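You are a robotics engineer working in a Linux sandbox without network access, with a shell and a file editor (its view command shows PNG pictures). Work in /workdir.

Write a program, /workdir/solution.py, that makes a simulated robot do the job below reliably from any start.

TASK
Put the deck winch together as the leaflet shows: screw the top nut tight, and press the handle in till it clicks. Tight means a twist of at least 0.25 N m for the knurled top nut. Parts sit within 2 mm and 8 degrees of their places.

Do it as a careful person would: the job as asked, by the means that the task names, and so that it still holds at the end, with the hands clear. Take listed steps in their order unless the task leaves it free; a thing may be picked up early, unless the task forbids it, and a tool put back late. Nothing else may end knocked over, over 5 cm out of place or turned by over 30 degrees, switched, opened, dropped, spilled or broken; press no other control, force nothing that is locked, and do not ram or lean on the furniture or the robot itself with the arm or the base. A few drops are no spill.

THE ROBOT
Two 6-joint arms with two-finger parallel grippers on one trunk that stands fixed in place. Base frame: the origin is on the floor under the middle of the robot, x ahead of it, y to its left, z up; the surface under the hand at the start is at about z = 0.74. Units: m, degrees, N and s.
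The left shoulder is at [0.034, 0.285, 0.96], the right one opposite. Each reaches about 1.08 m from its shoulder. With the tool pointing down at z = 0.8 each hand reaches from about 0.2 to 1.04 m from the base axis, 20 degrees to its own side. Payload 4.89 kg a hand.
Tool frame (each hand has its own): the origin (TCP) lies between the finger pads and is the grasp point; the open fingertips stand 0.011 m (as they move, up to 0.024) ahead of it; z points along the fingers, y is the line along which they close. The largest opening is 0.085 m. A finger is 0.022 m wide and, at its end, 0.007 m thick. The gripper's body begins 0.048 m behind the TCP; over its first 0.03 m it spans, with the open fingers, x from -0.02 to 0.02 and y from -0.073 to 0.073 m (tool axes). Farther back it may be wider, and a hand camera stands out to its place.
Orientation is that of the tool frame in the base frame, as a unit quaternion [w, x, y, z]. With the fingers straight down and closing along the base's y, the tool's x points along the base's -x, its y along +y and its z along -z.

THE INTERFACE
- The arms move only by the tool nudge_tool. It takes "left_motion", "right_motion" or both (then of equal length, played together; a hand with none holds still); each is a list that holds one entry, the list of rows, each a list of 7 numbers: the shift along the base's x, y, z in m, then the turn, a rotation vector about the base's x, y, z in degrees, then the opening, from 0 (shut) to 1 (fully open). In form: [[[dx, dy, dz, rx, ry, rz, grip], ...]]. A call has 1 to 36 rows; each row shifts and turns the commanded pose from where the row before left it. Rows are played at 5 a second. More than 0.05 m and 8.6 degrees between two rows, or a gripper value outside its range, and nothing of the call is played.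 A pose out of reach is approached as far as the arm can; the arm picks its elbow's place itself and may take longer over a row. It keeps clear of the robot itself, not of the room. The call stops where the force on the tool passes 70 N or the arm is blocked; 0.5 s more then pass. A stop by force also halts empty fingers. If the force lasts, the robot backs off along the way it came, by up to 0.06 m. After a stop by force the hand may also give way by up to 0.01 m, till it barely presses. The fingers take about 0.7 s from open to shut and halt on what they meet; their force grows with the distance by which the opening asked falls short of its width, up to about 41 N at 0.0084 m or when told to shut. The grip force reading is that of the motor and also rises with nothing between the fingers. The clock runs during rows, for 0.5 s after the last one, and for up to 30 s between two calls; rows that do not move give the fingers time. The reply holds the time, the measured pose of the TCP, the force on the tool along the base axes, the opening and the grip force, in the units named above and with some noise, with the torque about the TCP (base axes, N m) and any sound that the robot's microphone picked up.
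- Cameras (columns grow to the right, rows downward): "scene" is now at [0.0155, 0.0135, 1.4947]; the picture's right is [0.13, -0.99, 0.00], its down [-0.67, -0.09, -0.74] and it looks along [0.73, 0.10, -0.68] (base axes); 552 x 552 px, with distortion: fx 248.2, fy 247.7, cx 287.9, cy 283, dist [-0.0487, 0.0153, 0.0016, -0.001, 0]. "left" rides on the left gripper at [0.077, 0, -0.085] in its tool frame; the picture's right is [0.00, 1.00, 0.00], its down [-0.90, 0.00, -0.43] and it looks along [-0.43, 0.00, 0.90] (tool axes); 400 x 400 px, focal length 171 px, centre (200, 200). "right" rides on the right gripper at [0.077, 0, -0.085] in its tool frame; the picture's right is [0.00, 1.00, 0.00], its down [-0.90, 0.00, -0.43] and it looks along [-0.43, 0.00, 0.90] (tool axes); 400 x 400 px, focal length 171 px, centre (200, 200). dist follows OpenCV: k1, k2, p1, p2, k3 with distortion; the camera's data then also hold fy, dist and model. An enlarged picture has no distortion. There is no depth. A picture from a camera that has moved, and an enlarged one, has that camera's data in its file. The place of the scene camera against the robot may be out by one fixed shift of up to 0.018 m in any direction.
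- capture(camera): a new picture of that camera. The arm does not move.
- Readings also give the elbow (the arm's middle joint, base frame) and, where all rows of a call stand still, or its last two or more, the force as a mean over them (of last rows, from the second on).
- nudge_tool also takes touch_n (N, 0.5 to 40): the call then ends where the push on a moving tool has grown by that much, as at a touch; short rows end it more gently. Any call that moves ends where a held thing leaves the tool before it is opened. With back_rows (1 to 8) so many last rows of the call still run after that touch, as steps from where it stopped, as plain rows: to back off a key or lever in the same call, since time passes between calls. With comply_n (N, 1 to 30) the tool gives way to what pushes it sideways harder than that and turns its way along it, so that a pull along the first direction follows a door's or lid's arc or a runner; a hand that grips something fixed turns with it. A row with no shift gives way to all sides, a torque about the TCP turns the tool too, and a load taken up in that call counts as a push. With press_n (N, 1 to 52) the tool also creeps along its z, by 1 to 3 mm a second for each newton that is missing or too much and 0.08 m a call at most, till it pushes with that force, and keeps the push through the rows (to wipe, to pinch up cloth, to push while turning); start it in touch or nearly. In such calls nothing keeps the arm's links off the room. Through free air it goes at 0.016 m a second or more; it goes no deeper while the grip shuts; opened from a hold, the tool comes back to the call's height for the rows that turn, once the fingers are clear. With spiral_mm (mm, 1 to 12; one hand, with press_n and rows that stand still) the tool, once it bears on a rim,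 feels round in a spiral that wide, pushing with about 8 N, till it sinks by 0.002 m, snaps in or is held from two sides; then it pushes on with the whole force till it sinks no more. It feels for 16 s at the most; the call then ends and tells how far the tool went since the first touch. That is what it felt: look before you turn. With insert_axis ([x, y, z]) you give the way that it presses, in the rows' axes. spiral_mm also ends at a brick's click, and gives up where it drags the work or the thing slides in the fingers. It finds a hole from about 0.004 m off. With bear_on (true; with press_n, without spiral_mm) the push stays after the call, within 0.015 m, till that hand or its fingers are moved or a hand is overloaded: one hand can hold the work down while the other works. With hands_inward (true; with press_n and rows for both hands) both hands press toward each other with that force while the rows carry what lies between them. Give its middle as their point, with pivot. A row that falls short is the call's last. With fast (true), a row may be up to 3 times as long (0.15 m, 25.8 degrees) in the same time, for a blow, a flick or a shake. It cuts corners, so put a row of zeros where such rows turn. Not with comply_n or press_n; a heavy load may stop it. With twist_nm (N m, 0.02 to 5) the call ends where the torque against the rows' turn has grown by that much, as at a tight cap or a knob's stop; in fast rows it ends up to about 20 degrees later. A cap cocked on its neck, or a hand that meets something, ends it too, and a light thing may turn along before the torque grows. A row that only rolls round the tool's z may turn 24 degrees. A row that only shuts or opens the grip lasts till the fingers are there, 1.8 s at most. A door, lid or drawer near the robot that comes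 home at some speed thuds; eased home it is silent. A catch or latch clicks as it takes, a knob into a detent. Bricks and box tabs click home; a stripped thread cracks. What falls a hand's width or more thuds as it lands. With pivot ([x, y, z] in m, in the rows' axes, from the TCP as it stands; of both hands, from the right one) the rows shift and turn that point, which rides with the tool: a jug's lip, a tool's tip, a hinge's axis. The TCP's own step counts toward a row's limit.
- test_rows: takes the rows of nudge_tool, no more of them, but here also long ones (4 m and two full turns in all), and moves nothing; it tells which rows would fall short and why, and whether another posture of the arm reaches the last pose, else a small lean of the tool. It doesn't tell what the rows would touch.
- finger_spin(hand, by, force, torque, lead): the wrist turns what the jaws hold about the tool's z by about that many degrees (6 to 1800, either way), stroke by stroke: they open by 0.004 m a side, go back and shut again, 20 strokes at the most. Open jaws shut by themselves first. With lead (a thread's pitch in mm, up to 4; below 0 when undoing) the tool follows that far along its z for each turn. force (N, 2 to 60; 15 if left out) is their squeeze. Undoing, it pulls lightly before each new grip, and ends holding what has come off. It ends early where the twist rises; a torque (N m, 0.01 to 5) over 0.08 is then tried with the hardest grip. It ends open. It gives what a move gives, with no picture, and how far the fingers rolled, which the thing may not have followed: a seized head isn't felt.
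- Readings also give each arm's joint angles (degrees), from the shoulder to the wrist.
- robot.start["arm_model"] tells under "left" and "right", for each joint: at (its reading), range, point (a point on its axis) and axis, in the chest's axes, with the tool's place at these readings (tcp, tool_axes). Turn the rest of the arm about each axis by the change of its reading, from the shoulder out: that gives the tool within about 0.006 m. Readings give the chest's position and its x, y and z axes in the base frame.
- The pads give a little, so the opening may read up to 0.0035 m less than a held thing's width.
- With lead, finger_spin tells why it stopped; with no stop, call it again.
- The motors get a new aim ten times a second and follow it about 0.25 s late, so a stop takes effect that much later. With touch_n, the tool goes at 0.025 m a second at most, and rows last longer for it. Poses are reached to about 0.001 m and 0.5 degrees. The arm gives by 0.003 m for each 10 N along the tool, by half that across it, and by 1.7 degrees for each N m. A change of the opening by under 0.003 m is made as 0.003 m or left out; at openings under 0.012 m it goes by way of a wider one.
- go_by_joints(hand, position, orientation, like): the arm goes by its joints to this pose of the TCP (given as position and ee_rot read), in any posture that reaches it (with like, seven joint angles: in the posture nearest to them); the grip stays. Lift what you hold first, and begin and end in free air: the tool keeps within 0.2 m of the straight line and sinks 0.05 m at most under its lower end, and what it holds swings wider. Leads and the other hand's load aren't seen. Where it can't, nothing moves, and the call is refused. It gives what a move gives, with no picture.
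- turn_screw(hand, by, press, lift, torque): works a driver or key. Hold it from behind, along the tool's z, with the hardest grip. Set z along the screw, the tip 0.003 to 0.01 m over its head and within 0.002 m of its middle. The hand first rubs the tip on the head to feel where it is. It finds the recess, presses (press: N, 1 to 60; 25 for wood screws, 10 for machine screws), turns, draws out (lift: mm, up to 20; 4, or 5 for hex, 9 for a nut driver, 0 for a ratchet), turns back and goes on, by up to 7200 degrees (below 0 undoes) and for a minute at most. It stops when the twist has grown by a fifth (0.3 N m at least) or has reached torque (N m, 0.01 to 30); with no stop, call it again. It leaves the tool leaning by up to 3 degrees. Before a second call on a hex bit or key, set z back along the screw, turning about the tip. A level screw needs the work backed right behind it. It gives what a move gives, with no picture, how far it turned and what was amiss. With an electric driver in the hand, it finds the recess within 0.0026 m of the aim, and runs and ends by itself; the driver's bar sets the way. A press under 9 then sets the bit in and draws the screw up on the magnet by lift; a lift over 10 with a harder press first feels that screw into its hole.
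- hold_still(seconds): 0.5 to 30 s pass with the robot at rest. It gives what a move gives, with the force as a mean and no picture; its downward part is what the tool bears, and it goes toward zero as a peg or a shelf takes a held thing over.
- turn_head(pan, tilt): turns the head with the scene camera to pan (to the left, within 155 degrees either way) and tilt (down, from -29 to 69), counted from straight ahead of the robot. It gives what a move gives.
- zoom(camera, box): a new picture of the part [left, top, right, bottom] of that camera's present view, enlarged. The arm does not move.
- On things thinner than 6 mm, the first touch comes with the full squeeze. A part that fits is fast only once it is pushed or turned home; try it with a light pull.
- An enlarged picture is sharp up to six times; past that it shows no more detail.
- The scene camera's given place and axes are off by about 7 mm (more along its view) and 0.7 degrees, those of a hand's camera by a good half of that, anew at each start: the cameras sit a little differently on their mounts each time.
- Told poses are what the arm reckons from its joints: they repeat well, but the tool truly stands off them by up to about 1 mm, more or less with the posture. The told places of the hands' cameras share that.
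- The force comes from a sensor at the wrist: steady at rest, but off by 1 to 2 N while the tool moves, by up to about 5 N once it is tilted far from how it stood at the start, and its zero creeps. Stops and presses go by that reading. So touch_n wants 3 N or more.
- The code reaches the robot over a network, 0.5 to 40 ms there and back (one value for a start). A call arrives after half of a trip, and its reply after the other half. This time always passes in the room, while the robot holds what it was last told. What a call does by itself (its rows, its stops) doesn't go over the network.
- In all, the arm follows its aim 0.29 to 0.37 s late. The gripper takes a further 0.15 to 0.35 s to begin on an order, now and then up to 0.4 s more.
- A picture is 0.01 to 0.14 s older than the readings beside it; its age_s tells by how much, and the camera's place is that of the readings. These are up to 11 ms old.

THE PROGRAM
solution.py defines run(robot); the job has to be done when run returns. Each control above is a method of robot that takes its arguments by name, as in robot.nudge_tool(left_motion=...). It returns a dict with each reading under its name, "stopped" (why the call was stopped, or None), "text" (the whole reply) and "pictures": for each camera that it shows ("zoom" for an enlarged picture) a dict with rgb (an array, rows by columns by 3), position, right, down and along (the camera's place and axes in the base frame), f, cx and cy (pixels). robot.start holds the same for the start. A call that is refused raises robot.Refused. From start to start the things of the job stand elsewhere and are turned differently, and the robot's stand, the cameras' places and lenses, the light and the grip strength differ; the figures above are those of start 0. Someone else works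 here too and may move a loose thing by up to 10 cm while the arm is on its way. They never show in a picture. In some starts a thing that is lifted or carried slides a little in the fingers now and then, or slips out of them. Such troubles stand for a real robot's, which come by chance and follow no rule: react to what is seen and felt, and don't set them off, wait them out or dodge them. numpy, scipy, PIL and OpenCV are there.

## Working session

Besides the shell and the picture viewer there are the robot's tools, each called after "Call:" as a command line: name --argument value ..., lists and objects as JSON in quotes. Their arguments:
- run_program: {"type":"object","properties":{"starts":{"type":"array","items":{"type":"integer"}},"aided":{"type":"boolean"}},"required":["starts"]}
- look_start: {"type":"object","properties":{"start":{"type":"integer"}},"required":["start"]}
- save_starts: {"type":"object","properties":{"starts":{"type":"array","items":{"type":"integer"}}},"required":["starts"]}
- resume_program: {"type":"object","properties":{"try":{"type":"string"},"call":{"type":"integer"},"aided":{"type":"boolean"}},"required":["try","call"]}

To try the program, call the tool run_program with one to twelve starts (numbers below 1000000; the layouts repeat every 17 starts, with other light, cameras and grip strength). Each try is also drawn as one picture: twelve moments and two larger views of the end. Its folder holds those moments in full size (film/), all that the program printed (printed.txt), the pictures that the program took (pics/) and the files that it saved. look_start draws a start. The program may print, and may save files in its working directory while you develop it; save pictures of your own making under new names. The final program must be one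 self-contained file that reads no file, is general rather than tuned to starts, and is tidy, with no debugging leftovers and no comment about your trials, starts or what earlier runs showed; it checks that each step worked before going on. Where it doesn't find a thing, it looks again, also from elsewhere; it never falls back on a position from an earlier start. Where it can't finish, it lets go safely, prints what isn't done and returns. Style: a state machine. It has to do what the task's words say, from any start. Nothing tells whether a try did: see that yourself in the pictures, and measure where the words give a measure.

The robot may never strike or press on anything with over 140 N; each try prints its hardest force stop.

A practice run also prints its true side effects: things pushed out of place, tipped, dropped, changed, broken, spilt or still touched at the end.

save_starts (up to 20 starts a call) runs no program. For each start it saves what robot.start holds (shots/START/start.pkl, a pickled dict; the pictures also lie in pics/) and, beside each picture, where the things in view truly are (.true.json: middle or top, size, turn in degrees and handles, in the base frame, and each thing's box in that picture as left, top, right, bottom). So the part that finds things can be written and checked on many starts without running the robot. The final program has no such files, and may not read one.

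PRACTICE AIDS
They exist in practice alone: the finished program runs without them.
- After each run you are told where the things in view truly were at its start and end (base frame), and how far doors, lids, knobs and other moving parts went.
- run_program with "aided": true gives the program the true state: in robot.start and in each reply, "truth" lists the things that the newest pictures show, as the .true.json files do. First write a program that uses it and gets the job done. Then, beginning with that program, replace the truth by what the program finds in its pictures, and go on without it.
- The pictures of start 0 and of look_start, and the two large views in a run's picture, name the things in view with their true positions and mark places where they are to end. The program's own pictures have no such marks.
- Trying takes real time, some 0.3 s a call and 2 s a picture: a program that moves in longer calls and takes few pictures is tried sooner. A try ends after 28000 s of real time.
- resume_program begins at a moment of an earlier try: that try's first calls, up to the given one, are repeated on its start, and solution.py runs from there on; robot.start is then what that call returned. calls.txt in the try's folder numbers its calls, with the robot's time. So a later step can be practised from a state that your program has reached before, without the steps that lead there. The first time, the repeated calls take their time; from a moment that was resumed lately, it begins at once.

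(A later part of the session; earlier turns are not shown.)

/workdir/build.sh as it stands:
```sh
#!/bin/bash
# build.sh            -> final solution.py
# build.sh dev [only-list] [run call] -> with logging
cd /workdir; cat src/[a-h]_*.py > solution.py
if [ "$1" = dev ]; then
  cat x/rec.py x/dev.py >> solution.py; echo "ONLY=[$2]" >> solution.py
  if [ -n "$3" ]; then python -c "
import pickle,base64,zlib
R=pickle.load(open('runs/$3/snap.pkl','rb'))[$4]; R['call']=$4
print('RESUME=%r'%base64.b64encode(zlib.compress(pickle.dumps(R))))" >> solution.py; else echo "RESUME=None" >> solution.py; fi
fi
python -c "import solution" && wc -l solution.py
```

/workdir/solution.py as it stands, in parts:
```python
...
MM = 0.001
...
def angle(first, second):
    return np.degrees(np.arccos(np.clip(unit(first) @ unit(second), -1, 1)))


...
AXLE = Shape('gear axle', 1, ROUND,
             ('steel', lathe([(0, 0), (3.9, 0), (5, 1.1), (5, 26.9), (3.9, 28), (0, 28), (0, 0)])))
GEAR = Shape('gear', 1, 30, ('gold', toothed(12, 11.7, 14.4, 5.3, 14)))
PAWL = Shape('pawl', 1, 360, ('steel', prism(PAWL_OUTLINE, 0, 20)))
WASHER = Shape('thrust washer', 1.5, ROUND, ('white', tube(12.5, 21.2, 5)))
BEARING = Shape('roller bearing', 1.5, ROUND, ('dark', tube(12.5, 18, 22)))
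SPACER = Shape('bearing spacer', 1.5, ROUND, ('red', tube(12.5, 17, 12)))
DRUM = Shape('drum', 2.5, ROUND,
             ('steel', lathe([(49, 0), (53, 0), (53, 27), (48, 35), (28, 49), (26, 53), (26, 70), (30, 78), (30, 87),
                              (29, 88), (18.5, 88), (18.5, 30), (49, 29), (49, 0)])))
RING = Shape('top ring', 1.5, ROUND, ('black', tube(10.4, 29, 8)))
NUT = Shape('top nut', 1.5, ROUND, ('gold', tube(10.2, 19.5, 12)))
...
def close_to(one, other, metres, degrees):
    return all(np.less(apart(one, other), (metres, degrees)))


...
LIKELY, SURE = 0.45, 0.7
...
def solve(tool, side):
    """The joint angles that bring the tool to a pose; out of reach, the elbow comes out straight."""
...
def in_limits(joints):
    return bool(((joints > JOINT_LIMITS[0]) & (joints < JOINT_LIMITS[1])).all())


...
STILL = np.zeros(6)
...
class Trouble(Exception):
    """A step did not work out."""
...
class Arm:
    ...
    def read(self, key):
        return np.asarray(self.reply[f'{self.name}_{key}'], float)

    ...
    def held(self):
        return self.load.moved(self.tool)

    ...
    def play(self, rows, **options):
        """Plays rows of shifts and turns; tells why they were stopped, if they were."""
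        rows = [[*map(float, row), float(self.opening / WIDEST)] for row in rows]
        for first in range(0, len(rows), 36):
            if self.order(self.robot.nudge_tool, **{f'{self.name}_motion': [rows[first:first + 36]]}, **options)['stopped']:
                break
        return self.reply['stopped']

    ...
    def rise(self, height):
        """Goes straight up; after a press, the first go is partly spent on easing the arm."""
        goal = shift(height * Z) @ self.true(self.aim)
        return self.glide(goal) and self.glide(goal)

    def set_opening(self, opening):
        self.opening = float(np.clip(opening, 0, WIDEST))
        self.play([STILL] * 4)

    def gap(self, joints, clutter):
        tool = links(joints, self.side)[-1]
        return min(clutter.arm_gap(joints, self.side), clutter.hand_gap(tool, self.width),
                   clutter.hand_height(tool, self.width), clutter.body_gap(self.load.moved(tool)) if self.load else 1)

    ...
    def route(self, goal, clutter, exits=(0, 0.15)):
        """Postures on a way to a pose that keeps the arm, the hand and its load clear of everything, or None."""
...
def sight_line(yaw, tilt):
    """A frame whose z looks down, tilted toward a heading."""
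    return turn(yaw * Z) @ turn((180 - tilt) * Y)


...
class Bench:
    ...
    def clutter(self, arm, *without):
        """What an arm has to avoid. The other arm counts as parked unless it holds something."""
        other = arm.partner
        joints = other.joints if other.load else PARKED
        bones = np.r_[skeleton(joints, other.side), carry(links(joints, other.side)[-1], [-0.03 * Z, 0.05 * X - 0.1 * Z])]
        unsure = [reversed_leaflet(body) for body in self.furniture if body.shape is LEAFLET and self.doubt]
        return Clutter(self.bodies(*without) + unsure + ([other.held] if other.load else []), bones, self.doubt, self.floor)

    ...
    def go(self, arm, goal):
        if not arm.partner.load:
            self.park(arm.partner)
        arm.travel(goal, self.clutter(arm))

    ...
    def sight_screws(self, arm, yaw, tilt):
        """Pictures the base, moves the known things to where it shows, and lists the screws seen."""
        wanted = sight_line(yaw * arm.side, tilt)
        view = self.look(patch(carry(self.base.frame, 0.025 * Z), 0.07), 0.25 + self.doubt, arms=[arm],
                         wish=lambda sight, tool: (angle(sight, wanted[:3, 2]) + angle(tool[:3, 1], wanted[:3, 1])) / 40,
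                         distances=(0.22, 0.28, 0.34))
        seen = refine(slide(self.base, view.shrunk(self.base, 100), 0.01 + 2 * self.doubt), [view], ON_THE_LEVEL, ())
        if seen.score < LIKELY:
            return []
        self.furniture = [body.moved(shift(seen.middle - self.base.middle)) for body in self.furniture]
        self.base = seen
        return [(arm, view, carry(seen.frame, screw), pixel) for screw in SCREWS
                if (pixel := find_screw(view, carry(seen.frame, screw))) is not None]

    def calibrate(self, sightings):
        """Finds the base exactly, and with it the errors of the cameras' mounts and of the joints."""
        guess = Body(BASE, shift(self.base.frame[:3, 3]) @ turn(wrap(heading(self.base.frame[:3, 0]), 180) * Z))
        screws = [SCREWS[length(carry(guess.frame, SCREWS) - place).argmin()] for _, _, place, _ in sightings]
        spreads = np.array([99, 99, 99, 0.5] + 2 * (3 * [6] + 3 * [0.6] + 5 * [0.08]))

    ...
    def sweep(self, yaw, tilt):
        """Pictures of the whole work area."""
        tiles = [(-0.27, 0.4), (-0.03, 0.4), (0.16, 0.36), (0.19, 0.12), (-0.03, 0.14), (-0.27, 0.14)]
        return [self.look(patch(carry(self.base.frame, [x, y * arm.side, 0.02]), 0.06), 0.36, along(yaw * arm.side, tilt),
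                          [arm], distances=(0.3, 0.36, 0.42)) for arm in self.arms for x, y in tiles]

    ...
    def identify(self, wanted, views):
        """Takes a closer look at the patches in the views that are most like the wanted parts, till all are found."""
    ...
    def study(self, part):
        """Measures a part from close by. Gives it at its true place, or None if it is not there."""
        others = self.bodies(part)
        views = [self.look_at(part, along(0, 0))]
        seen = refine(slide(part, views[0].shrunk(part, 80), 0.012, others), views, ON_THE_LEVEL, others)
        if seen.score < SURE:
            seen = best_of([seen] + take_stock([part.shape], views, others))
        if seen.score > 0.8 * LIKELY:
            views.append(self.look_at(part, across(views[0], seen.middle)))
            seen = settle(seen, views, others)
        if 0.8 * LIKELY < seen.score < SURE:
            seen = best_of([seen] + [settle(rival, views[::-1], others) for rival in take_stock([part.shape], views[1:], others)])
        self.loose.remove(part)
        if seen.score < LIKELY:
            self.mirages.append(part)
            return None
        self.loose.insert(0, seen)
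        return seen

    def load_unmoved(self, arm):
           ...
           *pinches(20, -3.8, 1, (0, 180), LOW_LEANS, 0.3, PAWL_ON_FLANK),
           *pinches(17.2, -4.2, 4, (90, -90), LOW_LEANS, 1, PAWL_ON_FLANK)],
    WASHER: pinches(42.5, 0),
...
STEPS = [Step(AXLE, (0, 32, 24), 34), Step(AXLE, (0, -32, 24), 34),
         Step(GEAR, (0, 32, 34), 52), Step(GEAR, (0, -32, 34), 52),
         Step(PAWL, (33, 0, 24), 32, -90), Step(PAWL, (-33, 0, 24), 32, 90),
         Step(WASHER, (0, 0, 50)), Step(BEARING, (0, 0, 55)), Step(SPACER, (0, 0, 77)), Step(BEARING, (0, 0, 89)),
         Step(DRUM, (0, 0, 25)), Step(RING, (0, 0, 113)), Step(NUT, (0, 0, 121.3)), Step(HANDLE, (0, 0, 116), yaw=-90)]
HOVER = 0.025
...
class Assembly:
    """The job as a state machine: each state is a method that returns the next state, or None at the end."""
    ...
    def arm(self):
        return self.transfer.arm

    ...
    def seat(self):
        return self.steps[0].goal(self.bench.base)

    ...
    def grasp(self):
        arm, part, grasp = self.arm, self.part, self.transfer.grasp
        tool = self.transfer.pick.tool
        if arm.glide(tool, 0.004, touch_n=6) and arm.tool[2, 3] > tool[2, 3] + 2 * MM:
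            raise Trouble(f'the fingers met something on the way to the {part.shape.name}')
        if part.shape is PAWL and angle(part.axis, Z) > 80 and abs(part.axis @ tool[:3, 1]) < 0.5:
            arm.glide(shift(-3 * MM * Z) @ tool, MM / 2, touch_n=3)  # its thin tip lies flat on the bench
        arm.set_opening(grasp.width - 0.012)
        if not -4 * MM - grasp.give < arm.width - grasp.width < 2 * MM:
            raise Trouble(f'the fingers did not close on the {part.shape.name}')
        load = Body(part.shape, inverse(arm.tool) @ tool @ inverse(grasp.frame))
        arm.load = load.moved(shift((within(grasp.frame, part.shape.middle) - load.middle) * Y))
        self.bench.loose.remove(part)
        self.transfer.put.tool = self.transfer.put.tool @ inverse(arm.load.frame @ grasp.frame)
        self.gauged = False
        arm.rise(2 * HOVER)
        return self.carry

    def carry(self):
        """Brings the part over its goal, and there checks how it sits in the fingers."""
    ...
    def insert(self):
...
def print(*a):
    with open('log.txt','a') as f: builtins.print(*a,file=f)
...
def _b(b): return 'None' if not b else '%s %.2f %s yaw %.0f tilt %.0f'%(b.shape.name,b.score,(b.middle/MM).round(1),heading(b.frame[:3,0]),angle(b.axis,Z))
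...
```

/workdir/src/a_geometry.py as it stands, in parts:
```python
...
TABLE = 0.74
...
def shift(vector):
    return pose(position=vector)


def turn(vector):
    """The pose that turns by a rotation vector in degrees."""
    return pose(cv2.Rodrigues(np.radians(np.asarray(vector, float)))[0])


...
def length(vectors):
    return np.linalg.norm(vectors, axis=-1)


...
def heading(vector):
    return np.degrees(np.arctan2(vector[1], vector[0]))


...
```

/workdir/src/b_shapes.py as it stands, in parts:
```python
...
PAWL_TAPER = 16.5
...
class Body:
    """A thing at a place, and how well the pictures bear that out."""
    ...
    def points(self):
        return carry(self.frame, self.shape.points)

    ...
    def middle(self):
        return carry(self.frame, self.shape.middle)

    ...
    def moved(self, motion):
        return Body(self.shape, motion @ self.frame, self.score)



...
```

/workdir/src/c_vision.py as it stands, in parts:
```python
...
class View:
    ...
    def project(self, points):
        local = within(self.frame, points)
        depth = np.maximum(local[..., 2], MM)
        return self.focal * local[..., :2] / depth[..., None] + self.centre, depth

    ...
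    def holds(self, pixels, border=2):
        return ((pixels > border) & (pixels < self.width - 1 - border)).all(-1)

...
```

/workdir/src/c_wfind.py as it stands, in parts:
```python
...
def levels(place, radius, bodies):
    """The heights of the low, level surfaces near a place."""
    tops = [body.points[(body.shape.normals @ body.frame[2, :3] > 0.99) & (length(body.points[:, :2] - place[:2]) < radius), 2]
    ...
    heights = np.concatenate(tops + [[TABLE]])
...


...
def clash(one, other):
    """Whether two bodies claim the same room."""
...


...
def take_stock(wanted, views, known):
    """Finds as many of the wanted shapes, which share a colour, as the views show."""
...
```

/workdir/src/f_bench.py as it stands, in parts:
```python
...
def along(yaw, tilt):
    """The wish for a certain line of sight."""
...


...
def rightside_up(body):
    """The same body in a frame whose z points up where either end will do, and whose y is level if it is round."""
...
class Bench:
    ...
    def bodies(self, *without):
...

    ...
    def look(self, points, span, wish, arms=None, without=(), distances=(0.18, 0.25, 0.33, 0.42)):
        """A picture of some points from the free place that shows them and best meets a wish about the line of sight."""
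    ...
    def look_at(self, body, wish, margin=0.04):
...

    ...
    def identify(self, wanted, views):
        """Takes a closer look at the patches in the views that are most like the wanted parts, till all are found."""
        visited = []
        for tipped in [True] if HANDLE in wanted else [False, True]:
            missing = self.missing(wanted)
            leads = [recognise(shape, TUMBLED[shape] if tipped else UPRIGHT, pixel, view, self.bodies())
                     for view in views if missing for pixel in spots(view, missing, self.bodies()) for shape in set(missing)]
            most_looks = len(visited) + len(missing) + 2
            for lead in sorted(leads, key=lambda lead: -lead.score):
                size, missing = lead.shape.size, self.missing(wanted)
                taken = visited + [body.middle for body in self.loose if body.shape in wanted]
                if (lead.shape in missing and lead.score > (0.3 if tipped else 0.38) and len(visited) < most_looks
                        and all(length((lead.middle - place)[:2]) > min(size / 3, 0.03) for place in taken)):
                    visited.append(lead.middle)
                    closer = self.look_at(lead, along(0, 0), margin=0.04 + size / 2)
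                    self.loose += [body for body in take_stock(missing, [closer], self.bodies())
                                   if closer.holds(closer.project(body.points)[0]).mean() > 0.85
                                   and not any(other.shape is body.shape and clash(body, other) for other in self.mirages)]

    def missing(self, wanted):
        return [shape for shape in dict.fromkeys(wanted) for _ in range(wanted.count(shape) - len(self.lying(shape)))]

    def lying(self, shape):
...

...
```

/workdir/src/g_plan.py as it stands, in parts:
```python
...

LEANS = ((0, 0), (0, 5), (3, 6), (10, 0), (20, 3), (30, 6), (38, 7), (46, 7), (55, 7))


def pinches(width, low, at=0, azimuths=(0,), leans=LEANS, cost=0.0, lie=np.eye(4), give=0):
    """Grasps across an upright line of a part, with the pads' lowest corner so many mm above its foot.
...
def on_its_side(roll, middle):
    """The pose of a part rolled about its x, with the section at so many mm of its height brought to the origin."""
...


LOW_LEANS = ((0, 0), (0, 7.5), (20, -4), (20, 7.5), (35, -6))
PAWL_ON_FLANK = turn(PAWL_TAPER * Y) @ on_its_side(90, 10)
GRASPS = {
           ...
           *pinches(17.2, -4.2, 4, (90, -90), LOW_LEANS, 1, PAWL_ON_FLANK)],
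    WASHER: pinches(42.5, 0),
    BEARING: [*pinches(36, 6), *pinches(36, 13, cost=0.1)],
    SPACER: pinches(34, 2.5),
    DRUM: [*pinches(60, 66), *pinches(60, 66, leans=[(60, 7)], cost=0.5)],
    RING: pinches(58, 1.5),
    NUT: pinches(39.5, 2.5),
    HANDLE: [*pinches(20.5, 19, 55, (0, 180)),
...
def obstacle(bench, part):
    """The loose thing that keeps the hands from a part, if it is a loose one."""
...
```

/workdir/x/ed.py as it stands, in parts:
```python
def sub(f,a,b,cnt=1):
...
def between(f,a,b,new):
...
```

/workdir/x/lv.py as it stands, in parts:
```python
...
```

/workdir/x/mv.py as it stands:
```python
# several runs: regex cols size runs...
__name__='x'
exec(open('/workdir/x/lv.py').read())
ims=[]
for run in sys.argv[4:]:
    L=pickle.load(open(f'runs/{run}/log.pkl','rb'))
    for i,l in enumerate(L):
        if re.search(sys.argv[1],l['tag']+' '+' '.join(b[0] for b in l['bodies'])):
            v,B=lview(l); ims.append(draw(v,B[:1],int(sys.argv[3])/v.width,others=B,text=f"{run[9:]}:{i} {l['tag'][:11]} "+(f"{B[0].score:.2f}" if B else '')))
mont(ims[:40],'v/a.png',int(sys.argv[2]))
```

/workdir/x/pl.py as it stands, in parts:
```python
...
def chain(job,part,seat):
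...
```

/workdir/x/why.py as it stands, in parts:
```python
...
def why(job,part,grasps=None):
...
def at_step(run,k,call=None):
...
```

```bash
cd /workdir && cat x/ed.py && python - <<'E_'
exec(open('x/ed.py').read())
sub(H,'''        if not -4 * MM - grasp.give < arm.width - grasp.width < 2 * MM:
            raise''','''        if not -4 * MM - grasp.give < arm.width - grasp.width < 2 * MM:
            if part.score < SURE:
                self.bench.dismiss(part)
            raise''')
sub(H,'''        self.gauged = False
        arm.rise(2 * HOVER)
        return self.carry''','''        self.gauged = False
        if self.shape is part.shape is NUT and close_to(part, self.seat.body, 8.5 * MM, 4):
            return self.screw_nut
        arm.rise(2 * HOVER)
        return self.carry''')
sub(F,'''        self.loose.remove(part)
        if seen.score < LIKELY:
            self.mirages.append(part)
            return None
        self.loose.insert(0, seen)
        return seen
''','''        if seen.score < LIKELY:
            self.dismiss(part)
            return None
        self.loose.remove(part)
        self.loose.insert(0, seen)
        return seen

    def dismiss(self, part):
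        """Forgets a part that is not where it seemed to be, and will not be misled there again."""
        self.loose.remove(part)
        self.mirages.append(part)
''')
E_
cat > x/fp.py <<'E'

def _fp(self):
    b=self.bench; views=b.sweep(0,0); wanted=[s.shape for s in STEPS]
    for shape in AXLE,PAWL,GEAR,WASHER,BEARING,SPACER,RING,NUT,DRUM:
        for k in range(3):
            old=list(b.loose); n=self.robot.n
            b.identify([s for s in wanted+[shape] if s is shape],views)
            new=[x for x in b.loose if x not in old]
            print('FP',shape.name,'calls',self.robot.n-n,[_b(x) for x in new])
            if not new: break
            STATE[0]='false'
            for x in new:
                r=b.study(x)
                if r: b.dismiss(r)
            STATE[0]='search'
    self.steps=[]; return self.finish
Assembly.locate=_fp
E
./build.sh dev && cat x/fp.py >> solution.py
```

```text
def sub(f,a,b,cnt=1):
    s=open(f).read(); assert a in s,(f,a); open(f,'w').write(s.replace(a,b,cnt))
def between(f,a,b,new):
    s=open(f).read(); i=s.index(a); j=s.index(b,i) if b else len(s); open(f,'w').write(s[:i]+new+s[j:])
A,B,C,W,D,E,F,G,H=['src/'+n+'.py' for n in 'a_geometry b_shapes c_vision c_wfind d_reach e_arm f_bench g_plan h_job'.split()]
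1937 solution.py
```

Call:
run_program --starts '[2,7,12,16]' --aided true

```text
start 2: the program ran to its end; ended at 487 s after 160 calls; force stops 0; side effects: none; picture: runs/016_start2/film.png
truly, at the start (base frame, m): gear axle middle [0.63, -0.009, 0.754], turned -99.0 degrees; winch gear middle [0.883, 0.059, 0.747], turned -122.0 degrees; winch pawl middle [0.643, -0.082, 0.75], turned 149.0 degrees; roller bearing middle [0.944, 0.014, 0.751], turned 18.0 degrees; gear axle middle [0.662, 0.382, 0.754], turned 44.0 degrees; winch gear middle [0.701, 0.474, 0.747], turned 148.0 degrees; roller bearing middle [0.559, -0.043, 0.751], turned -35.0 degrees; thrust washer middle [0.808, 0.267, 0.763], turned -90.0 degrees; bearing spacer middle [0.73, -0.174, 0.746], turned -32.0 degrees; winch drum middle [0.696, -0.287, 0.784], turned 92.0 degrees; top ring middle [0.805, 0.175, 0.765], turned -90.0 degrees; knurled top nut middle [0.606, 0.077, 0.746], turned -49.0 degrees; winch handle middle [0.804, -0.347, 0.797], turned -92.0 degrees; winch parts board middle [0.76, 0.215, 0.753], turned -90.0 degrees; leaflet middle [0.941, 0.36, 0.873], turned 90.0 degrees
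truly, at the end (base frame, m): gear axle middle [0.63, -0.009, 0.754], turned -99.0 degrees; winch gear middle [0.883, 0.059, 0.747], turned -122.0 degrees; winch pawl middle [0.643, -0.082, 0.75], turned 149.0 degrees; roller bearing middle [0.944, 0.014, 0.751], turned 18.0 degrees; gear axle middle [0.662, 0.382, 0.754], turned 44.0 degrees; winch gear middle [0.701, 0.474, 0.747], turned 148.0 degrees; roller bearing middle [0.559, -0.043, 0.751], turned -35.0 degrees; thrust washer middle [0.808, 0.267, 0.763], turned -90.0 degrees; bearing spacer middle [0.73, -0.174, 0.746], turned -32.0 degrees; winch drum middle [0.696, -0.287, 0.784], turned 92.0 degrees; top ring middle [0.805, 0.175, 0.765], turned -90.0 degrees; knurled top nut middle [0.606, 0.077, 0.746], turned -49.0 degrees; winch handle middle [0.804, -0.347, 0.797], turned -92.0 degrees; anchor down button middle [0.48, -0.746, 0.778], slid to -0.0 (shut 0.0, open 0.003)
truly, parts that move: anchor down button slides from 0 (shut) to 3 (open) mm: -0 at the start, -0 to -0 on the way, -0 at the end
left 0

start 7: the program ran to its end; ended at 491 s after 162 calls; force stops 0; side effects: none; picture: runs/016_start7/film.png
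truly, at the start (base frame, m): winch gear middle [0.715, 0.279, 0.747], turned -116.0 degrees; winch pawl middle [0.575, -0.137, 0.75], turned -11.0 degrees; roller bearing middle [0.884, -0.051, 0.751], turned 178.0 degrees; gear axle middle [0.574, -0.091, 0.754], turned -74.0 degrees; winch gear middle [0.958, -0.116, 0.747], turned 14.0 degrees; winch pawl middle [0.612, -0.128, 0.75], turned 111.0 degrees; roller bearing middle [0.698, -0.29, 0.751], turned 131.0 degrees; thrust washer middle [0.799, 0.145, 0.763], turned -90.0 degrees; bearing spacer middle [0.617, -0.219, 0.746], turned 176.0 degrees; winch drum middle [0.629, -0.391, 0.784], turned -91.0 degrees; top ring middle [0.796, 0.053, 0.765], turned -90.0 degrees; knurled top nut middle [0.564, 0.047, 0.746], turned 16.0 degrees; winch handle middle [0.806, -0.404, 0.789], turned -80.0 degrees; winch parts board middle [0.751, 0.093, 0.753], turned -90.0 degrees; handle rest middle [0.808, -0.433, 0.754], turned -85.0 degrees
truly, at the end (base frame, m): winch gear middle [0.715, 0.279, 0.747], turned -116.0 degrees; winch pawl middle [0.575, -0.137, 0.75], turned -11.0 degrees; roller bearing middle [0.884, -0.051, 0.751], turned 178.0 degrees; gear axle middle [0.574, -0.091, 0.754], turned -74.0 degrees; winch gear middle [0.958, -0.116, 0.747], turned 14.0 degrees; winch pawl middle [0.612, -0.128, 0.75], turned 111.0 degrees; roller bearing middle [0.698, -0.29, 0.751], turned 131.0 degrees; thrust washer middle [0.799, 0.145, 0.763], turned -90.0 degrees; bearing spacer middle [0.617, -0.219, 0.746], turned 176.0 degrees; winch drum middle [0.629, -0.391, 0.784], turned -91.0 degrees; top ring middle [0.796, 0.053, 0.765], turned -90.0 degrees; knurled top nut middle [0.564, 0.047, 0.746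], turned 16.0 degrees; winch handle middle [0.806, -0.404, 0.789], turned -80.0 degrees
truly, parts that move: anchor down button slides from 0 (shut) to 3 (open) mm: -0 at the start, -0 to -0 on the way, -0 at the end
left 0

start 12: the program ran to its end; ended at 464 s after 154 calls; force stops 0; side effects: none; picture: runs/016_start12/film.png
truly, at the start (base frame, m): gear axle middle [0.528, 0.162, 0.754], turned -73.0 degrees; winch gear middle [0.511, 0.09, 0.747], turned 6.0 degrees; winch pawl middle [0.678, -0.137, 0.75], turned -60.0 degrees; roller bearing middle [0.574, -0.163, 0.751], turned 108.0 degrees; gear axle middle [0.525, -0.096, 0.754], turned 34.0 degrees; winch gear middle [0.501, 0.207, 0.747], turned -40.0 degrees; winch pawl middle [0.5, 0.04, 0.75], turned 136.0 degrees; roller bearing middle [0.497, -0.007, 0.751], turned -81.0 degrees; thrust washer middle [0.708, 0.267, 0.763], turned -90.0 degrees; bearing spacer middle [0.841, -0.017, 0.746], turned 70.0 degrees; winch drum middle [0.536, -0.385, 0.784], turned 38.0 degrees; top ring middle [0.705, 0.175, 0.765], turned -90.0 degrees; knurled top nut middle [0.776, -0.013, 0.746], turned -105.0 degrees; winch handle middle [0.699, -0.411, 0.755], turned -106.0 degrees; winch parts board middle [0.66, 0.215, 0.753], turned -90.0 degrees; handle rest middle [0.714, -0.295, 0.754], turned -103.0 degrees
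truly, at the end (base frame, m): winch gear middle [0.511, 0.09, 0.747], turned 6.0 degrees; winch pawl middle [0.678, -0.137, 0.75], turned -60.0 degrees; roller bearing middle [0.574, -0.163, 0.751], turned 108.0 degrees; gear axle middle [0.525, -0.096, 0.754], turned 34.0 degrees; winch gear middle [0.501, 0.207, 0.747], turned -40.0 degrees; winch pawl middle [0.5, 0.04, 0.75], turned 136.0 degrees; roller bearing middle [0.497, -0.007, 0.751], turned -81.0 degrees; thrust washer middle [0.708, 0.267, 0.763], turned -90.0 degrees; bearing spacer middle [0.841, -0.017, 0.746], turned 70.0 degrees; winch drum middle [0.536, -0.385, 0.784], turned 38.0 degrees; top ring middle [0.705, 0.175, 0.765], turned -90.0 degrees; knurled top nut middle [0.776, -0.013, 0.746], turned -105.0 degrees; winch handle middle [0.699, -0.411, 0.755], turned -106.0 degrees
truly, parts that move: anchor down button slides from 0 (shut) to 3 (open) mm: -0 at the start, -0 to -0 on the way, -0 at the end
left 0

start 16: the program ran to its end; ended at 434 s after 164 calls; force stops 0; side effects: none; picture: runs/016_start16/film.png
truly, at the start (base frame, m): winch gear middle [0.551, 0.249, 0.747], turned 151.0 degrees; winch pawl middle [0.537, -0.084, 0.75], turned -72.0 degrees; roller bearing middle [0.563, -0.155, 0.751], turned 153.0 degrees; gear axle middle [0.594, 0.064, 0.754], turned 148.0 degrees; winch gear middle [0.51, -0.025, 0.747], turned -170.0 degrees; winch pawl middle [0.655, -0.336, 0.75], turned 130.0 degrees; roller bearing middle [0.835, -0.098, 0.751], turned 97.0 degrees; thrust washer middle [0.758, 0.117, 0.763], turned -90.0 degrees; bearing spacer middle [0.624, -0.469, 0.746], turned 66.0 degrees; winch drum middle [0.528, -0.272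, 0.784], turned 30.0 degrees; top ring middle [0.755, 0.025, 0.765], turned -90.0 degrees; knurled top nut middle [0.614, -0.006, 0.754], turned 79.0 degrees; winch handle middle [0.783, -0.376, 0.792], turned -76.0 degrees; winch parts board middle [0.71, 0.065, 0.753], turned -90.0 degrees; handle rest middle [0.775, -0.46, 0.754], turned -90.0 degrees
truly, at the end (base frame, m): winch gear middle [0.551, 0.249, 0.747], turned 151.0 degrees; winch pawl middle [0.537, -0.084, 0.75], turned -72.0 degrees; roller bearing middle [0.563, -0.155, 0.751], turned 153.0 degrees; winch gear middle [0.51, -0.025, 0.747], turned -170.0 degrees; winch pawl middle [0.655, -0.336, 0.75], turned 130.0 degrees; roller bearing middle [0.835, -0.098, 0.751], turned 97.0 degrees; thrust washer middle [0.758, 0.117, 0.763], turned -90.0 degrees; bearing spacer middle [0.624, -0.469, 0.746], turned 66.0 degrees; winch drum middle [0.528, -0.272, 0.784], turned 30.0 degrees; top ring middle [0.755, 0.025, 0.765], turned -90.0 degrees; knurled top nut middle [0.614, -0.006, 0.754], turned 79.0 degrees; winch handle middle [0.783, -0.376, 0.792], turned -76.0 degrees
truly, parts that move: anchor down button slides from 0 (shut) to 3 (open) mm: -0 at the start, -0 to -0 on the way, -0 at the end
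left 0
```

```bash
cd /workdir; for s in 2 7 12 16; do echo "== $s"; grep -h "^FP.*yaw\|study" runs/016_start$s/log.txt | sed 's/ err.*//' | cut -c1-130; done; python x/mv.py '^false' 8 160 016_start2 016_start7 016_start12 016_start16
```

```text
== 2
FP roller bearing calls 2 ['roller bearing 0.50 [ 798.7 -231.9  758.5] yaw 178 tilt 83']
   study None
FP roller bearing calls 4 ['roller bearing 0.46 [ 759.6 -278.6  760.5] yaw 98 tilt 92']
   study None
== 7
FP roller bearing calls 2 ['roller bearing 0.62 [ 860.6 -501.9  758.3] yaw 89 tilt 87']
   study None
FP roller bearing calls 4 ['roller bearing 0.61 [712.3 -12.5 742.5] yaw -180 tilt 87']
   study roller bearing 0.61 [708.9 -13.5 746.3] yaw 95 tilt 90
FP roller bearing calls 4 ['roller bearing 0.65 [724.1 -14.5 778.4] yaw 180 tilt 86']
   study None
FP top ring calls 2 ['top ring 0.51 [793.3 192.6 780.5] yaw -0 tilt 89']
   study None
== 12
FP roller bearing calls 2 ['roller bearing 0.54 [ 696.4 -406.1  757.5] yaw -14 tilt 93']
   study None
FP roller bearing calls 4 ['roller bearing 0.58 [ 735.1 -429.   757.9] yaw -106 tilt 96']
   study None
FP top ring calls 3 ['top ring 0.50 [710.1 315.4 781.2] yaw -0 tilt 88']
   study None
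== 16
FP roller bearing calls 2 ['roller bearing 0.58 [ 822.6 -382.7  757.2] yaw 90 tilt 86']
   study None
FP roller bearing calls 6 ['roller bearing 0.51 [ 822.7 -509.3  758.4] yaw 90 tilt 84']
   study None
FP roller bearing calls 6 ['roller bearing 0.49 [ 812.6 -535.2  758.4] yaw 90 tilt 94']
   study None
FP top ring calls 3 ['top ring 0.47 [736.9 165.4 787.7] yaw 0 tilt 88']
   study None
```

View /workdir/v/a.png

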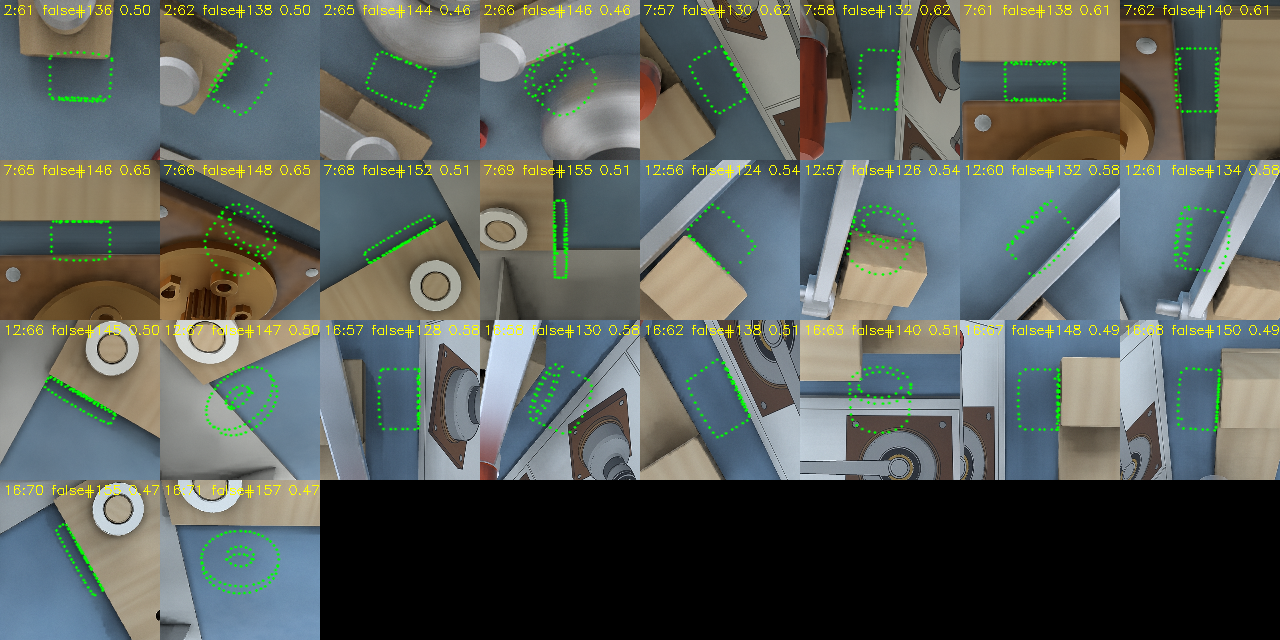

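```bash
cd /workdir && python - <<'E_'
exec(open('x/ed.py').read())
between(F,'''                    closer = self.look_at(lead''','''    def missing(''','''                    self.follow_up(lead, missing)

    def follow_up(self, lead, wanted):
        """Notes the wanted parts that a closer picture shows at a lead; a doubtful one has to pass a second look."""
        closer = self.look_at(lead, along(0, 0), margin=0.04 + lead.shape.size / 2)
        for body in take_stock(wanted, [closer], self.bodies()):
            whole = closer.holds(closer.project(body.points)[0]).mean() > 0.85
            if whole and not any(other.shape is body.shape and clash(body, other) for other in self.mirages):
                self.loose.append(body)
                if body.score < SURE:
                    self.study(body)

''')
sub(F,'''        if seen.score < LIKELY:
            self.dismiss(part)''','''        if seen.score < LIKELY or seen.points[:, 2].min() < TABLE - 5 * MM:
            self.dismiss(part)''')
E_
cat x/pl.py x/why.py x/pa.py
```

```text
# offline bench from a snapshot
__name__='x'
exec(open('/workdir/x/lv.py').read())
class Fake:
    class Refused(Exception): pass
def job_from(run,call=None):
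    S=pickle.load(open(f'runs/{run}/snap.pkl','rb')); R=S[call] if call else [x for x in S.values() if x['state']=='locate'][0]
    r=Fake(); r.start={**R['arms'][0]['reply'],'pictures':{h:dict(rgb=np.zeros((400,400,3),np.uint8),f=171.4,cx=200,cy=200) for h in('left','right')}}
    job=Assembly(r); b=job.bench
    b.base=Body(BASE,R['base']); b.furniture,b.loose,b.fitted,b.mirages=[[Body(SH[n],f,s) for n,f,s in x] for x in R['lists']]; b.doubt,b.floor=R['df']
    for a,d in zip(b.arms,R['arms']): a.__dict__.update(d)
    job.steps=STEPS[-R['n']:]; return job
def show(t): return 'NONE' if not t else '%s pick %.0f put %.0f w %.1f cost %.2f %.2f %.2f goal %.1f'%(t.arm.name,angle(t.pick.tool[:3,2],-Z),angle(t.put.tool[:3,2],-Z),t.grasp.width/MM,t.grasp.cost,t.pick.cost,t.put.cost,t.goal.cost)
def chain(job,part,seat):
    out=[]
    for _ in range(5):
        t0=time.time(); t=plan(job.bench,part,seat); out.append(show(t)+' %.0fs'%(time.time()-t0))
        if not t or not t.goal.cost or t.goal.entry: break
        if part in job.bench.loose: job.bench.loose.remove(part)
        part=t.goal.body
    return ' | '.join(out)
# why a pick fails
from collections import Counter
def why(job,part,grasps=None):
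    b=job.bench
    for arm in b.arms:
        c=b.clutter(arm,part); n=Counter(); best=[]
        for g in grasps or GRASPS[part.shape]:
            for l in likenesses(part.shape):
                tool=part.frame@l@g.frame
                if tool[2,2]>=-.4: continue
                L=[shift(h*Z)@tool for h in np.linspace(0,.05,4)]; J=[solve(t,arm.side) for t in L]
                hg=min(c.hand_gap(t,g.width+.005) for t in L)
                r='limits' if not all(map(in_limits,J)) else 'floor' if c.hand_height(tool,g.width)<.0004 else 'arm' if min(c.arm_gap(j,arm.side) for j in J)<.012 else 'hand' if hg<.0007 else 'ok'
                n[r]+=1
                if r in('hand','ok'): best.append((round(float(hg)/MM,1),round(g.width/MM,1),round(angle(tool[:3,2],-Z)),round(heading(tool[:3,0])),round(g.cost,2)))
        print(arm.name,dict(n),sorted(best)[::-1][:6])
def at_step(run,k,call=None):
    job=job_from(run,call); b=job.bench
    while len(job.steps)>14-k:
        P=b.lying(job.shape)
        if P: b.loose.remove(P[0])
        b.fitted.append(job.seat.body); job.steps.pop(0)
    return job
# plan every step offline from the first snapshot of each run
exec(open('/workdir/x/pl.py').read())
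for run in sys.argv[1:]:
    job=job_from(run); b=job.bench; print('==',run,(b.base.frame[:2,3]/MM).round())
    while job.steps:
        P=b.lying(job.shape)
        if not P: print('  none',job.shape.name)
        else:
            p=P[0]; s=chain(job,p,job.seat)
            if '|' in s or 'NONE' in s or 'pick 0 put 0' not in s: print('  ',p.shape.name,((p.middle-b.base.frame[:3,3])/MM).round(),'yaw %.0f tilt %.0f'%(heading(p.frame[:3,0]),angle(p.axis,Z)),s)
            if p in b.loose: b.loose.remove(p)
        b.fitted.append(job.seat.body); job.steps.pop(0)
```

```bash
cd /workdir && cat > x/mc.py <<'E'
# Monte-Carlo planner coverage for dropped parts: python x/mc.py seed n steps...
exec(open('/workdir/x/pl.py').read()); exec(open('/workdir/x/why.py').read())
RUNS=['015_start%d'%s for s in (5,8,12,13,15,16)]+['014_start%d'%s for s in (0,3,7,10,11)]
def case(seed,k,lying):
    rng=np.random.default_rng([seed,k]); run=RUNS[rng.integers(len(RUNS))]
    job=at_step(run,k); b=job.bench; p=b.lying(job.shape)[0]; b.loose.remove(p); s=p.shape
    T=KDTree(np.concatenate([x.points for x in b.bodies()]))
    for _ in range(500):
        xy=(p.middle+rng.random()*(job.seat.body.middle-p.middle))[:2]+rng.normal(0,.04,2)
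        att=turn(rng.uniform(0,360)*Z)
        if lying: att=att@(PAWL_ON_FLANK if s is PAWL else turn(111*X) if s is DRUM else turn(90*X))
        q=Body(s,att); q=q.moved(shift(np.r_[xy,0]-np.r_[q.middle[:2],q.points[:,2].min()]))
        lv=levels(np.r_[xy,TABLE],.003,b.bodies()).max(); q=rightside_up(q.moved(shift(lv*Z)))
        up=q.points[q.points[:,2]>lv+.003]
        inside=any((length(x.points[:,:2]-xy)<.003).any() and x.points[length(x.points[:,:2]-xy)<.003,2].max()>lv+.002 for x in b.bodies())
        if T.query(up)[0].min()>.0017 and not inside: b.loose.insert(0,q); return run,job,q,lv
if sys.argv[0].endswith('mc.py'):
  for a in sys.argv[3:]:
    k=int(a.rstrip('L')); bad=0; n=int(sys.argv[2]); hops=[]
    for seed in range(int(sys.argv[1]),int(sys.argv[1])+n):
        run,job,q,lv=case(seed,k,a[-1]=='L'); c=chain(job,q,job.seat); last=c.split('|')[-1]
        if 'NONE' in c or plan_removed(c) if 0 else 'NONE' in c:
            ob=obstacle(job.bench,q)
            bad+=not ob; print('  ',a,seed,run[4:],((q.middle-job.bench.base.frame[:3,3])/MM).round(),'axis %.0f'%heading(q.axis),ob and ob.shape.name,c[-60:],flush=True)
        else: hops.append(c.count('|')+1 if 'SEAT' in last else -c.count('|')-1)
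    print(a,q.shape.name,'bad',bad,'of',n,'hops',dict(Counter(hops)),flush=True)
E
sed -i "s/out.append(show(t)+' %.0fs'%(time.time()-t0))/out.append(show(t)+' %.0fs'%(time.time()-t0)+(' SEAT' if t and t.goal.entry else ''))/; s/if not t or not t.goal.cost or t.goal.entry: break/if not t or t.goal.entry: break/" x/pl.py
(OMP_NUM_THREADS=1 timeout 560 python x/mc.py 0 20 0L 4L 4 2 > /tmp/mc1.txt 2>&1 &) ; OMP_NUM_THREADS=1 timeout 560 python x/mc.py 0 20 7L 6 2L 8L 12L 10L > /tmp/mc2.txt 2>&1; cat /tmp/mc1.txt /tmp/mc2.txt
```

```text
0L gear axle bad 0 of 20 hops {3: 6, 2: 14}
   4L 1 start0 [ 27. -10.  36.] axis -90 None NONE 14s
   4L 18 start10 [ 55. -45.  18.] axis 81 None NONE 15s
   4L 19 start5 [-19. -24.  28.] axis -127 None NONE 15s
4L pawl bad 3 of 20 hops {3: 6, 2: 11}
   4 1 start0 [ 27. -10.  42.] axis 0 None NONE 37s
   7L 0 start7 [106.  12.  18.] axis -172 None NONE 4s
   7L 4 start10 [45. 25. 42.] axis 30 None NONE 8s
   7L 6 start7 [116.   9.  18.] axis 177 None NONE 4s
   7L 9 start16 [36. 33. 42.] axis 107 None NONE 11s
7L roller bearing bad 4 of 20 hops {1: 16}
   6 0 start15 [ 37. 223.  31.] axis 0 top ring NONE 26s
   6 2 start12 [ 58. 168.  31.] axis 0 top ring NONE 28s
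   6 3 start15 [-112.   91.    2.] axis 0 None NONE 3s
   6 4 start15 [ 37. 224.  31.] axis 0 top ring NONE 35s
   6 5 start5 [ 19. 246.  14.] axis 0 None NONE 12s
   6 6 start7 [ 68. 141.  32.] axis 0 top ring NONE 39s
   6 7 start11 [ 48. 228.  14.] axis 0 None NONE 15s
   6 8 start5 [ 42. 197.  31.] axis 0 top ring NONE 19s
   6 9 start12 [ 23. 197.  14.] axis 0 top ring NONE 22s
   6 10 start10 [ 22. 262.  15.] axis 0 None NONE 15s
   6 11 start0 [  9. 218.  15.] axis 0 None NONE 21s
   6 12 start8 [136.  74.   2.] axis 0 None NONE 3s
   6 14 start12 [ -7. 249.  14.] axis 0 None NONE 28s
   6 17 start3 [ 14. 187.  31.] axis 0 top ring NONE 25s
6 thrust washer bad 7 of 20 hops {1: 6}
   2L 0 start11 [-131.   71.   14.] axis -48 None NONE 1s
   2L 1 start3 [ 53. 430.  14.] axis 97 None NONE 1s
   2L 2 start16 [-21. 151.  26.] axis 157 None NONE 1s
   2L 3 start10 [-98.  76.  14.] axis -90 None NONE 1s
   2L 4 start13 [ -1. 123.  26.] axis -115 None NONE 1s
   2L 6 start16 [-151.  323.   14.] axis -41 None NONE 1s
   2L 7 start13 [-13. 270.  26.] axis -0 None NONE 1s
   2L 8 start5 [-15. 184.  26.] axis -44 None NONE 1s
   2L 9 start8 [-182.  147.   14.] axis 121 None NONE 1s
   2L 10 start11 [-115.   28.   14.] axis 175 None NONE 1s
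   2L 11 start8 [-184.  150.   14.] axis -93 None NONE 1s
   2L 12 start3 [ 45. 425.  14.] axis 121 None NONE 1s
   2L 13 start5 [-48. 118.  26.] axis 113 None NONE 1s
   2L 14 start0 [-103.  147.   14.] axis 120 None NONE 1s
   2L 15 start10 [-135.  195.   14.] axis 145 None NONE 1s
   2L 16 start12 [-96. 143.  14.] axis 162 None NONE 1s
   2L 17 start7 [ -9. 171.  26.] axis -61 None NONE 2s
   2L 18 start12 [-19. 103.  14.] axis -160 None NONE 1s
   2L 19 start5 [-43. 392.  14.] axis -29 None NONE 1s
2L gear bad 19 of 20 hops {1: 1}
   8L 0 start13 [104. -27.  17.] axis 167 None NONE 6s
   8L 13 start11 [107.  -4.  17.] axis 96 None NONE 6s
   8L 16 start12 [20. 48. 41.] axis 18 None NONE 7s
8L bearing spacer bad 3 of 20 hops {1: 17}
   12L 4 start12 [102. -14.  19.] axis -158 None NONE 3s
   12L 8 start0 [ 7. 96. 19.] axis 156 None NONE 3s
   12L 13 start8 [132. -19.  19.] axis -74 None NONE 3s
   12L 19 start15 [206.  -3.  19.] axis 24 None NONE 2s
12L top nut bad 4 of 20 hops {2: 15, 3: 1}
   10L 8 start5 [-200. -220.   43.] axis 145 None NONE 0s
   10L 11 start11 [  35. -125.   43.] axis 126 None NONE 2s
   10L 14 start15 [-136. -347.   43.] axis -132 None NONE 1s
10L drum bad 3 of 20 hops {1: 17}
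```

```bash
cd /workdir && python - <<'E_'
exec(open('x/ed.py').read())
sub(G,'''LEANS = ((0, 0), (0, 5), (3, 6), (10, 0), (20, 3), (30, 6), (38, 7), (46, 7), (55, 7))
''','''LEANS = ((0, 0), (0, 5), (3, 6), (10, 0), (20, 3), (30, 6), (38, 7), (46, 7), (55, 7))
LOW_LEANS = ((0, 0), (0, 7.5), (20, -4), (20, 7.5), (35, -6))
''')
between(G,'''LOW_LEANS = ((0, 0), (0, 7.5), (20, -4), (20, 7.5), (35, -6))
PAWL_ON''','''    PAWL: [''','''def rolled_over(diameter, height, spin=0):
    """Grasps of a round part that lies on its side: across it, and by its two ends."""
    lie = on_its_side(90, height / 2) @ turn(spin * Z)
    return [*pinches(diameter, -3.8, leans=LOW_LEANS, cost=0.3, lie=turn(90 * Z) @ lie),
            *pinches(height, -3.8, leans=LOW_LEANS, cost=0.4, lie=lie)]


PAWL_ON_FLANK = turn(PAWL_TAPER * Y) @ on_its_side(90, 10)
GRASPS = {
    AXLE: [*pinches(10, 12.5), *pinches(10, 17, cost=0.3), *pinches(10, 6, leans=[(32, -6.3), (44, -5.5)], cost=0.5),
           *rolled_over(10, 28)],
    GEAR: [*pinches(28.2, 2.5, azimuths=[15]), *pinches(28.2, 8, azimuths=[15], cost=0.6), *rolled_over(28.2, 14, 15)],
''')
sub(G,"WASHER: pinches(42.5, 0),","WASHER: [*pinches(42.5, 0), *pinches(42.5, 1, cost=0.4)],")
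sub(G,"BEARING: [*pinches(36, 6), *pinches(36, 13, cost=0.1)],","BEARING: [*pinches(36, 6), *pinches(36, 13, cost=0.1), *rolled_over(36, 22)],")
sub(G,"SPACER: pinches(34, 2.5),","SPACER: [*pinches(34, 2.5), *rolled_over(34, 12)],")
sub(G,"NUT: pinches(39.5, 2.5),","NUT: [*pinches(39.5, 2.5), *rolled_over(39.5, 12)],")
sub('x/mc.py',"else turn(90*X))","else turn(90*X)@turn(15*Z))")
E_
cat > /tmp/t.py <<'E'
exec(open('x/mc.py').read())
for seed,k,l in (1,4,1),(18,4,1),(19,4,1),(8,10,1),(14,10,1):
    run,job,q,lv=case(seed,k,l); print(run,((q.middle-job.bench.base.frame[:3,3])/MM).round(),q.frame[:3,:3].round(2).tolist()); why(job,q)
E
(OMP_NUM_THREADS=1 python /tmp/t.py > /tmp/mc1.txt 2>&1 &) ; OMP_NUM_THREADS=1 timeout 560 python x/mc.py 0 20 7L 6 2L 8L 12L > /tmp/mc2.txt 2>&1; cat /tmp/mc1.txt /tmp/mc2.txt
```

```text
014_start0 [ 27. -10.  36.] [[0.96, 0.28, 0.0], [0.0, 0.0, -1.0], [-0.28, 0.96, 0.0]]
left {'limits': 62, 'hand': 42, 'arm': 4} [(-0.1, 20.0, 0, 0, 0.55), (-0.1, 20.0, 0, -180, 0.55), (-6.6, 20.0, 0, 0, 0.3), (-6.6, 20.0, 0, -180, 0.3), (-6.6, 17.6, 54, 110, 0.87), (-6.6, 17.6, 54, -70, 0.87)]
right {'4 pawl bad 1 of 20 hops {1: 15, 2: 4}
2 gear bad 0 of 20 hops {1: 20}
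5), (-0.1, 20.0, 0, -180, 0.55), (-5.9, 17.2, 20, 90, 1.47), (-5.9, 17.2, 20, -90, 1.47), (-6.6, 20.0, 0, 0, 0.3), (-6.6, 20.0, 0, -180, 0.3)]
014_start10 [ 55. -45.  18.] [[-0.95, -0.28, 0.15], [0.15, 0.04, 0.99], [-0.28, 0.96, 0.0]]
left {'hand': 16, 'floor': 11, 'limits': 76, 'arm': 5} [(-8.6, 20.0, 20, 171, 0.77), (-8.6, 20.0, 20, -9, 0.77), (-10.0, 20.0, 20, 171, 0.88), (-10.0, 20.0, 20, -9, 0.88), (-16.2, 17.2, 35, 81, 1.78), (-16.2, 17.2, 35, -99, 1.78)]
right {'hand': 41, 'limits': 58, 'floor': 9} [(0.5, 17.2, 35, 81, 1.78), (0.5, 17.2, 35, -99, 1.78), (0.2, 20.0, 0, 171, 0.55), (0.2, 20.0, 0, -9, 0.55), (-1.4, 20.0, 0, 171, 0.3), (-1.4, 20.0, 0, -9, 0.3)]
015_start5 [-19. -24.  28.] [[0.77, 0.23, -0.6], [-0.57, -0.17, -0.8], [-0.28, 0.96, 0.0]]
left {'hand': 54, 'limits': 50, 'arm': 2, 'floor': 2} [(-5.4, 17.6, 38, 42, 1.15), (-5.4, 17.6, 38, -138, 1.15), (-5.7, 17.0, 45, 62, 2.0), (-5.7, 17.0, 45, -118, 2.0), (-5.8, 17.6, 46, 38, 1.0), (-5.8, 17.6, 46, -142, 1.0)]
right {'hand': 34, 'arm': 4, 'limits': 69, 'floor': 1} [(-5.4, 17.6, 38, 42, 1.15), (-5.4, 17.6, 38, -138, 1.15), (-5.7, 17.0, 45, 62, 2.0), (-5.7, 17.0, 45, -118, 2.0), (-5.8, 17.6, 46, 38, 1.0), (-5.8, 17.6, 46, -142, 1.0)]
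015_start5 [-200. -220.   43.] [[-0.29, 0.57, -0.77], [0.21, 0.82, 0.53], [0.93, 0.0, -0.36]]
left {'limits': 22} []
right {'limits': 18, 'arm': 4} []
015_start15 [-136. -347.   43.] [[-0.24, -0.74, -0.62], [-0.27, 0.67, -0.7], [0.93, 0.0, -0.36]]
left {'limits': 22} []
right {'floor': 3, 'limits': 8, 'arm': 11} []
7L roller bearing bad 0 of 20 hops {2: 3, 1: 17}
   6 3 start15 [-112.   91.    2.] axis 0 handle NONE 70s
6 thrust washer bad 0 of 20 hops {1: 19}
2L gear bad 0 of 20 hops {1: 18, 2: 2}
8L bearing spacer bad 0 of 20 hops {2: 1, 1: 19}
12L top nut bad 0 of 20 hops {2: 17, 3: 3}
```

```bash
cd /workdir && python - <<'E_'
exec(open('x/ed.py').read())
sub(G,'''           *pinches(17.2, -4.2, 4, (90, -90), LOW_LEANS, 1, PAWL_ON_FLANK)],''','''           *pinches(20, -1, 0, (0, 180), LOW_LEANS, 0.9, PAWL_ON_FLANK),
           *pinches(17.2, -4.2, 4, (90, -90), LOW_LEANS, 1, PAWL_ON_FLANK)],''')
E_
cat > x/chaos.py <<'E'

LIMIT=3600; DONE=set(); _carry=Assembly.carry
def _chaos(self):
    k=14-len(self.steps); arm=self.arm
    rng=np.random.default_rng([k,int(self.bench.arms[0].mount[0,3]*1e7)%9973])
    if k in CHAOS and k not in DONE:
        DONE.add(k)
        if rng.random()<CHAOS[k]:
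            c=self.bench.clutter(arm)
            for _ in range(60):
                xy=(self.part.middle+rng.random()*(self.seat.body.middle-self.part.middle))[:2]+rng.normal(0,.03,2)
                tool=sight_line(rng.uniform(0,360),rng.choice([-1,1])*rng.uniform(50,65)); h=arm.load.moved(tool)
                if angle(h.axis,Z)<48: continue
                tool=shift(np.r_[xy-h.middle[:2],TABLE+rng.uniform(.03,.07)-h.points[:,2].min()])@tool; j=solve(tool,arm.side)
                if in_limits(j) and arm.gap(j,c)>.022 and arm.route(tool,c):
                    self.bench.go(arm,tool); print('   CHAOS',arm.load.shape.name,(arm.held.middle/MM).round())
                    load,arm.load=arm.load,None; arm.set_opening(arm.width+.015); arm.play([STILL]*10); arm.load=load
                    raise Trouble('thrown')
    return _carry(self)
Assembly.carry=_chaos
E
./build.sh dev && cat x/chaos.py >> solution.py && echo "CHAOS={0:.3,2:.7,4:1,5:.7,6:.7,7:.7,8:.6,11:.4,12:.6}" >> solution.py
```

```text
1951 solution.py
```

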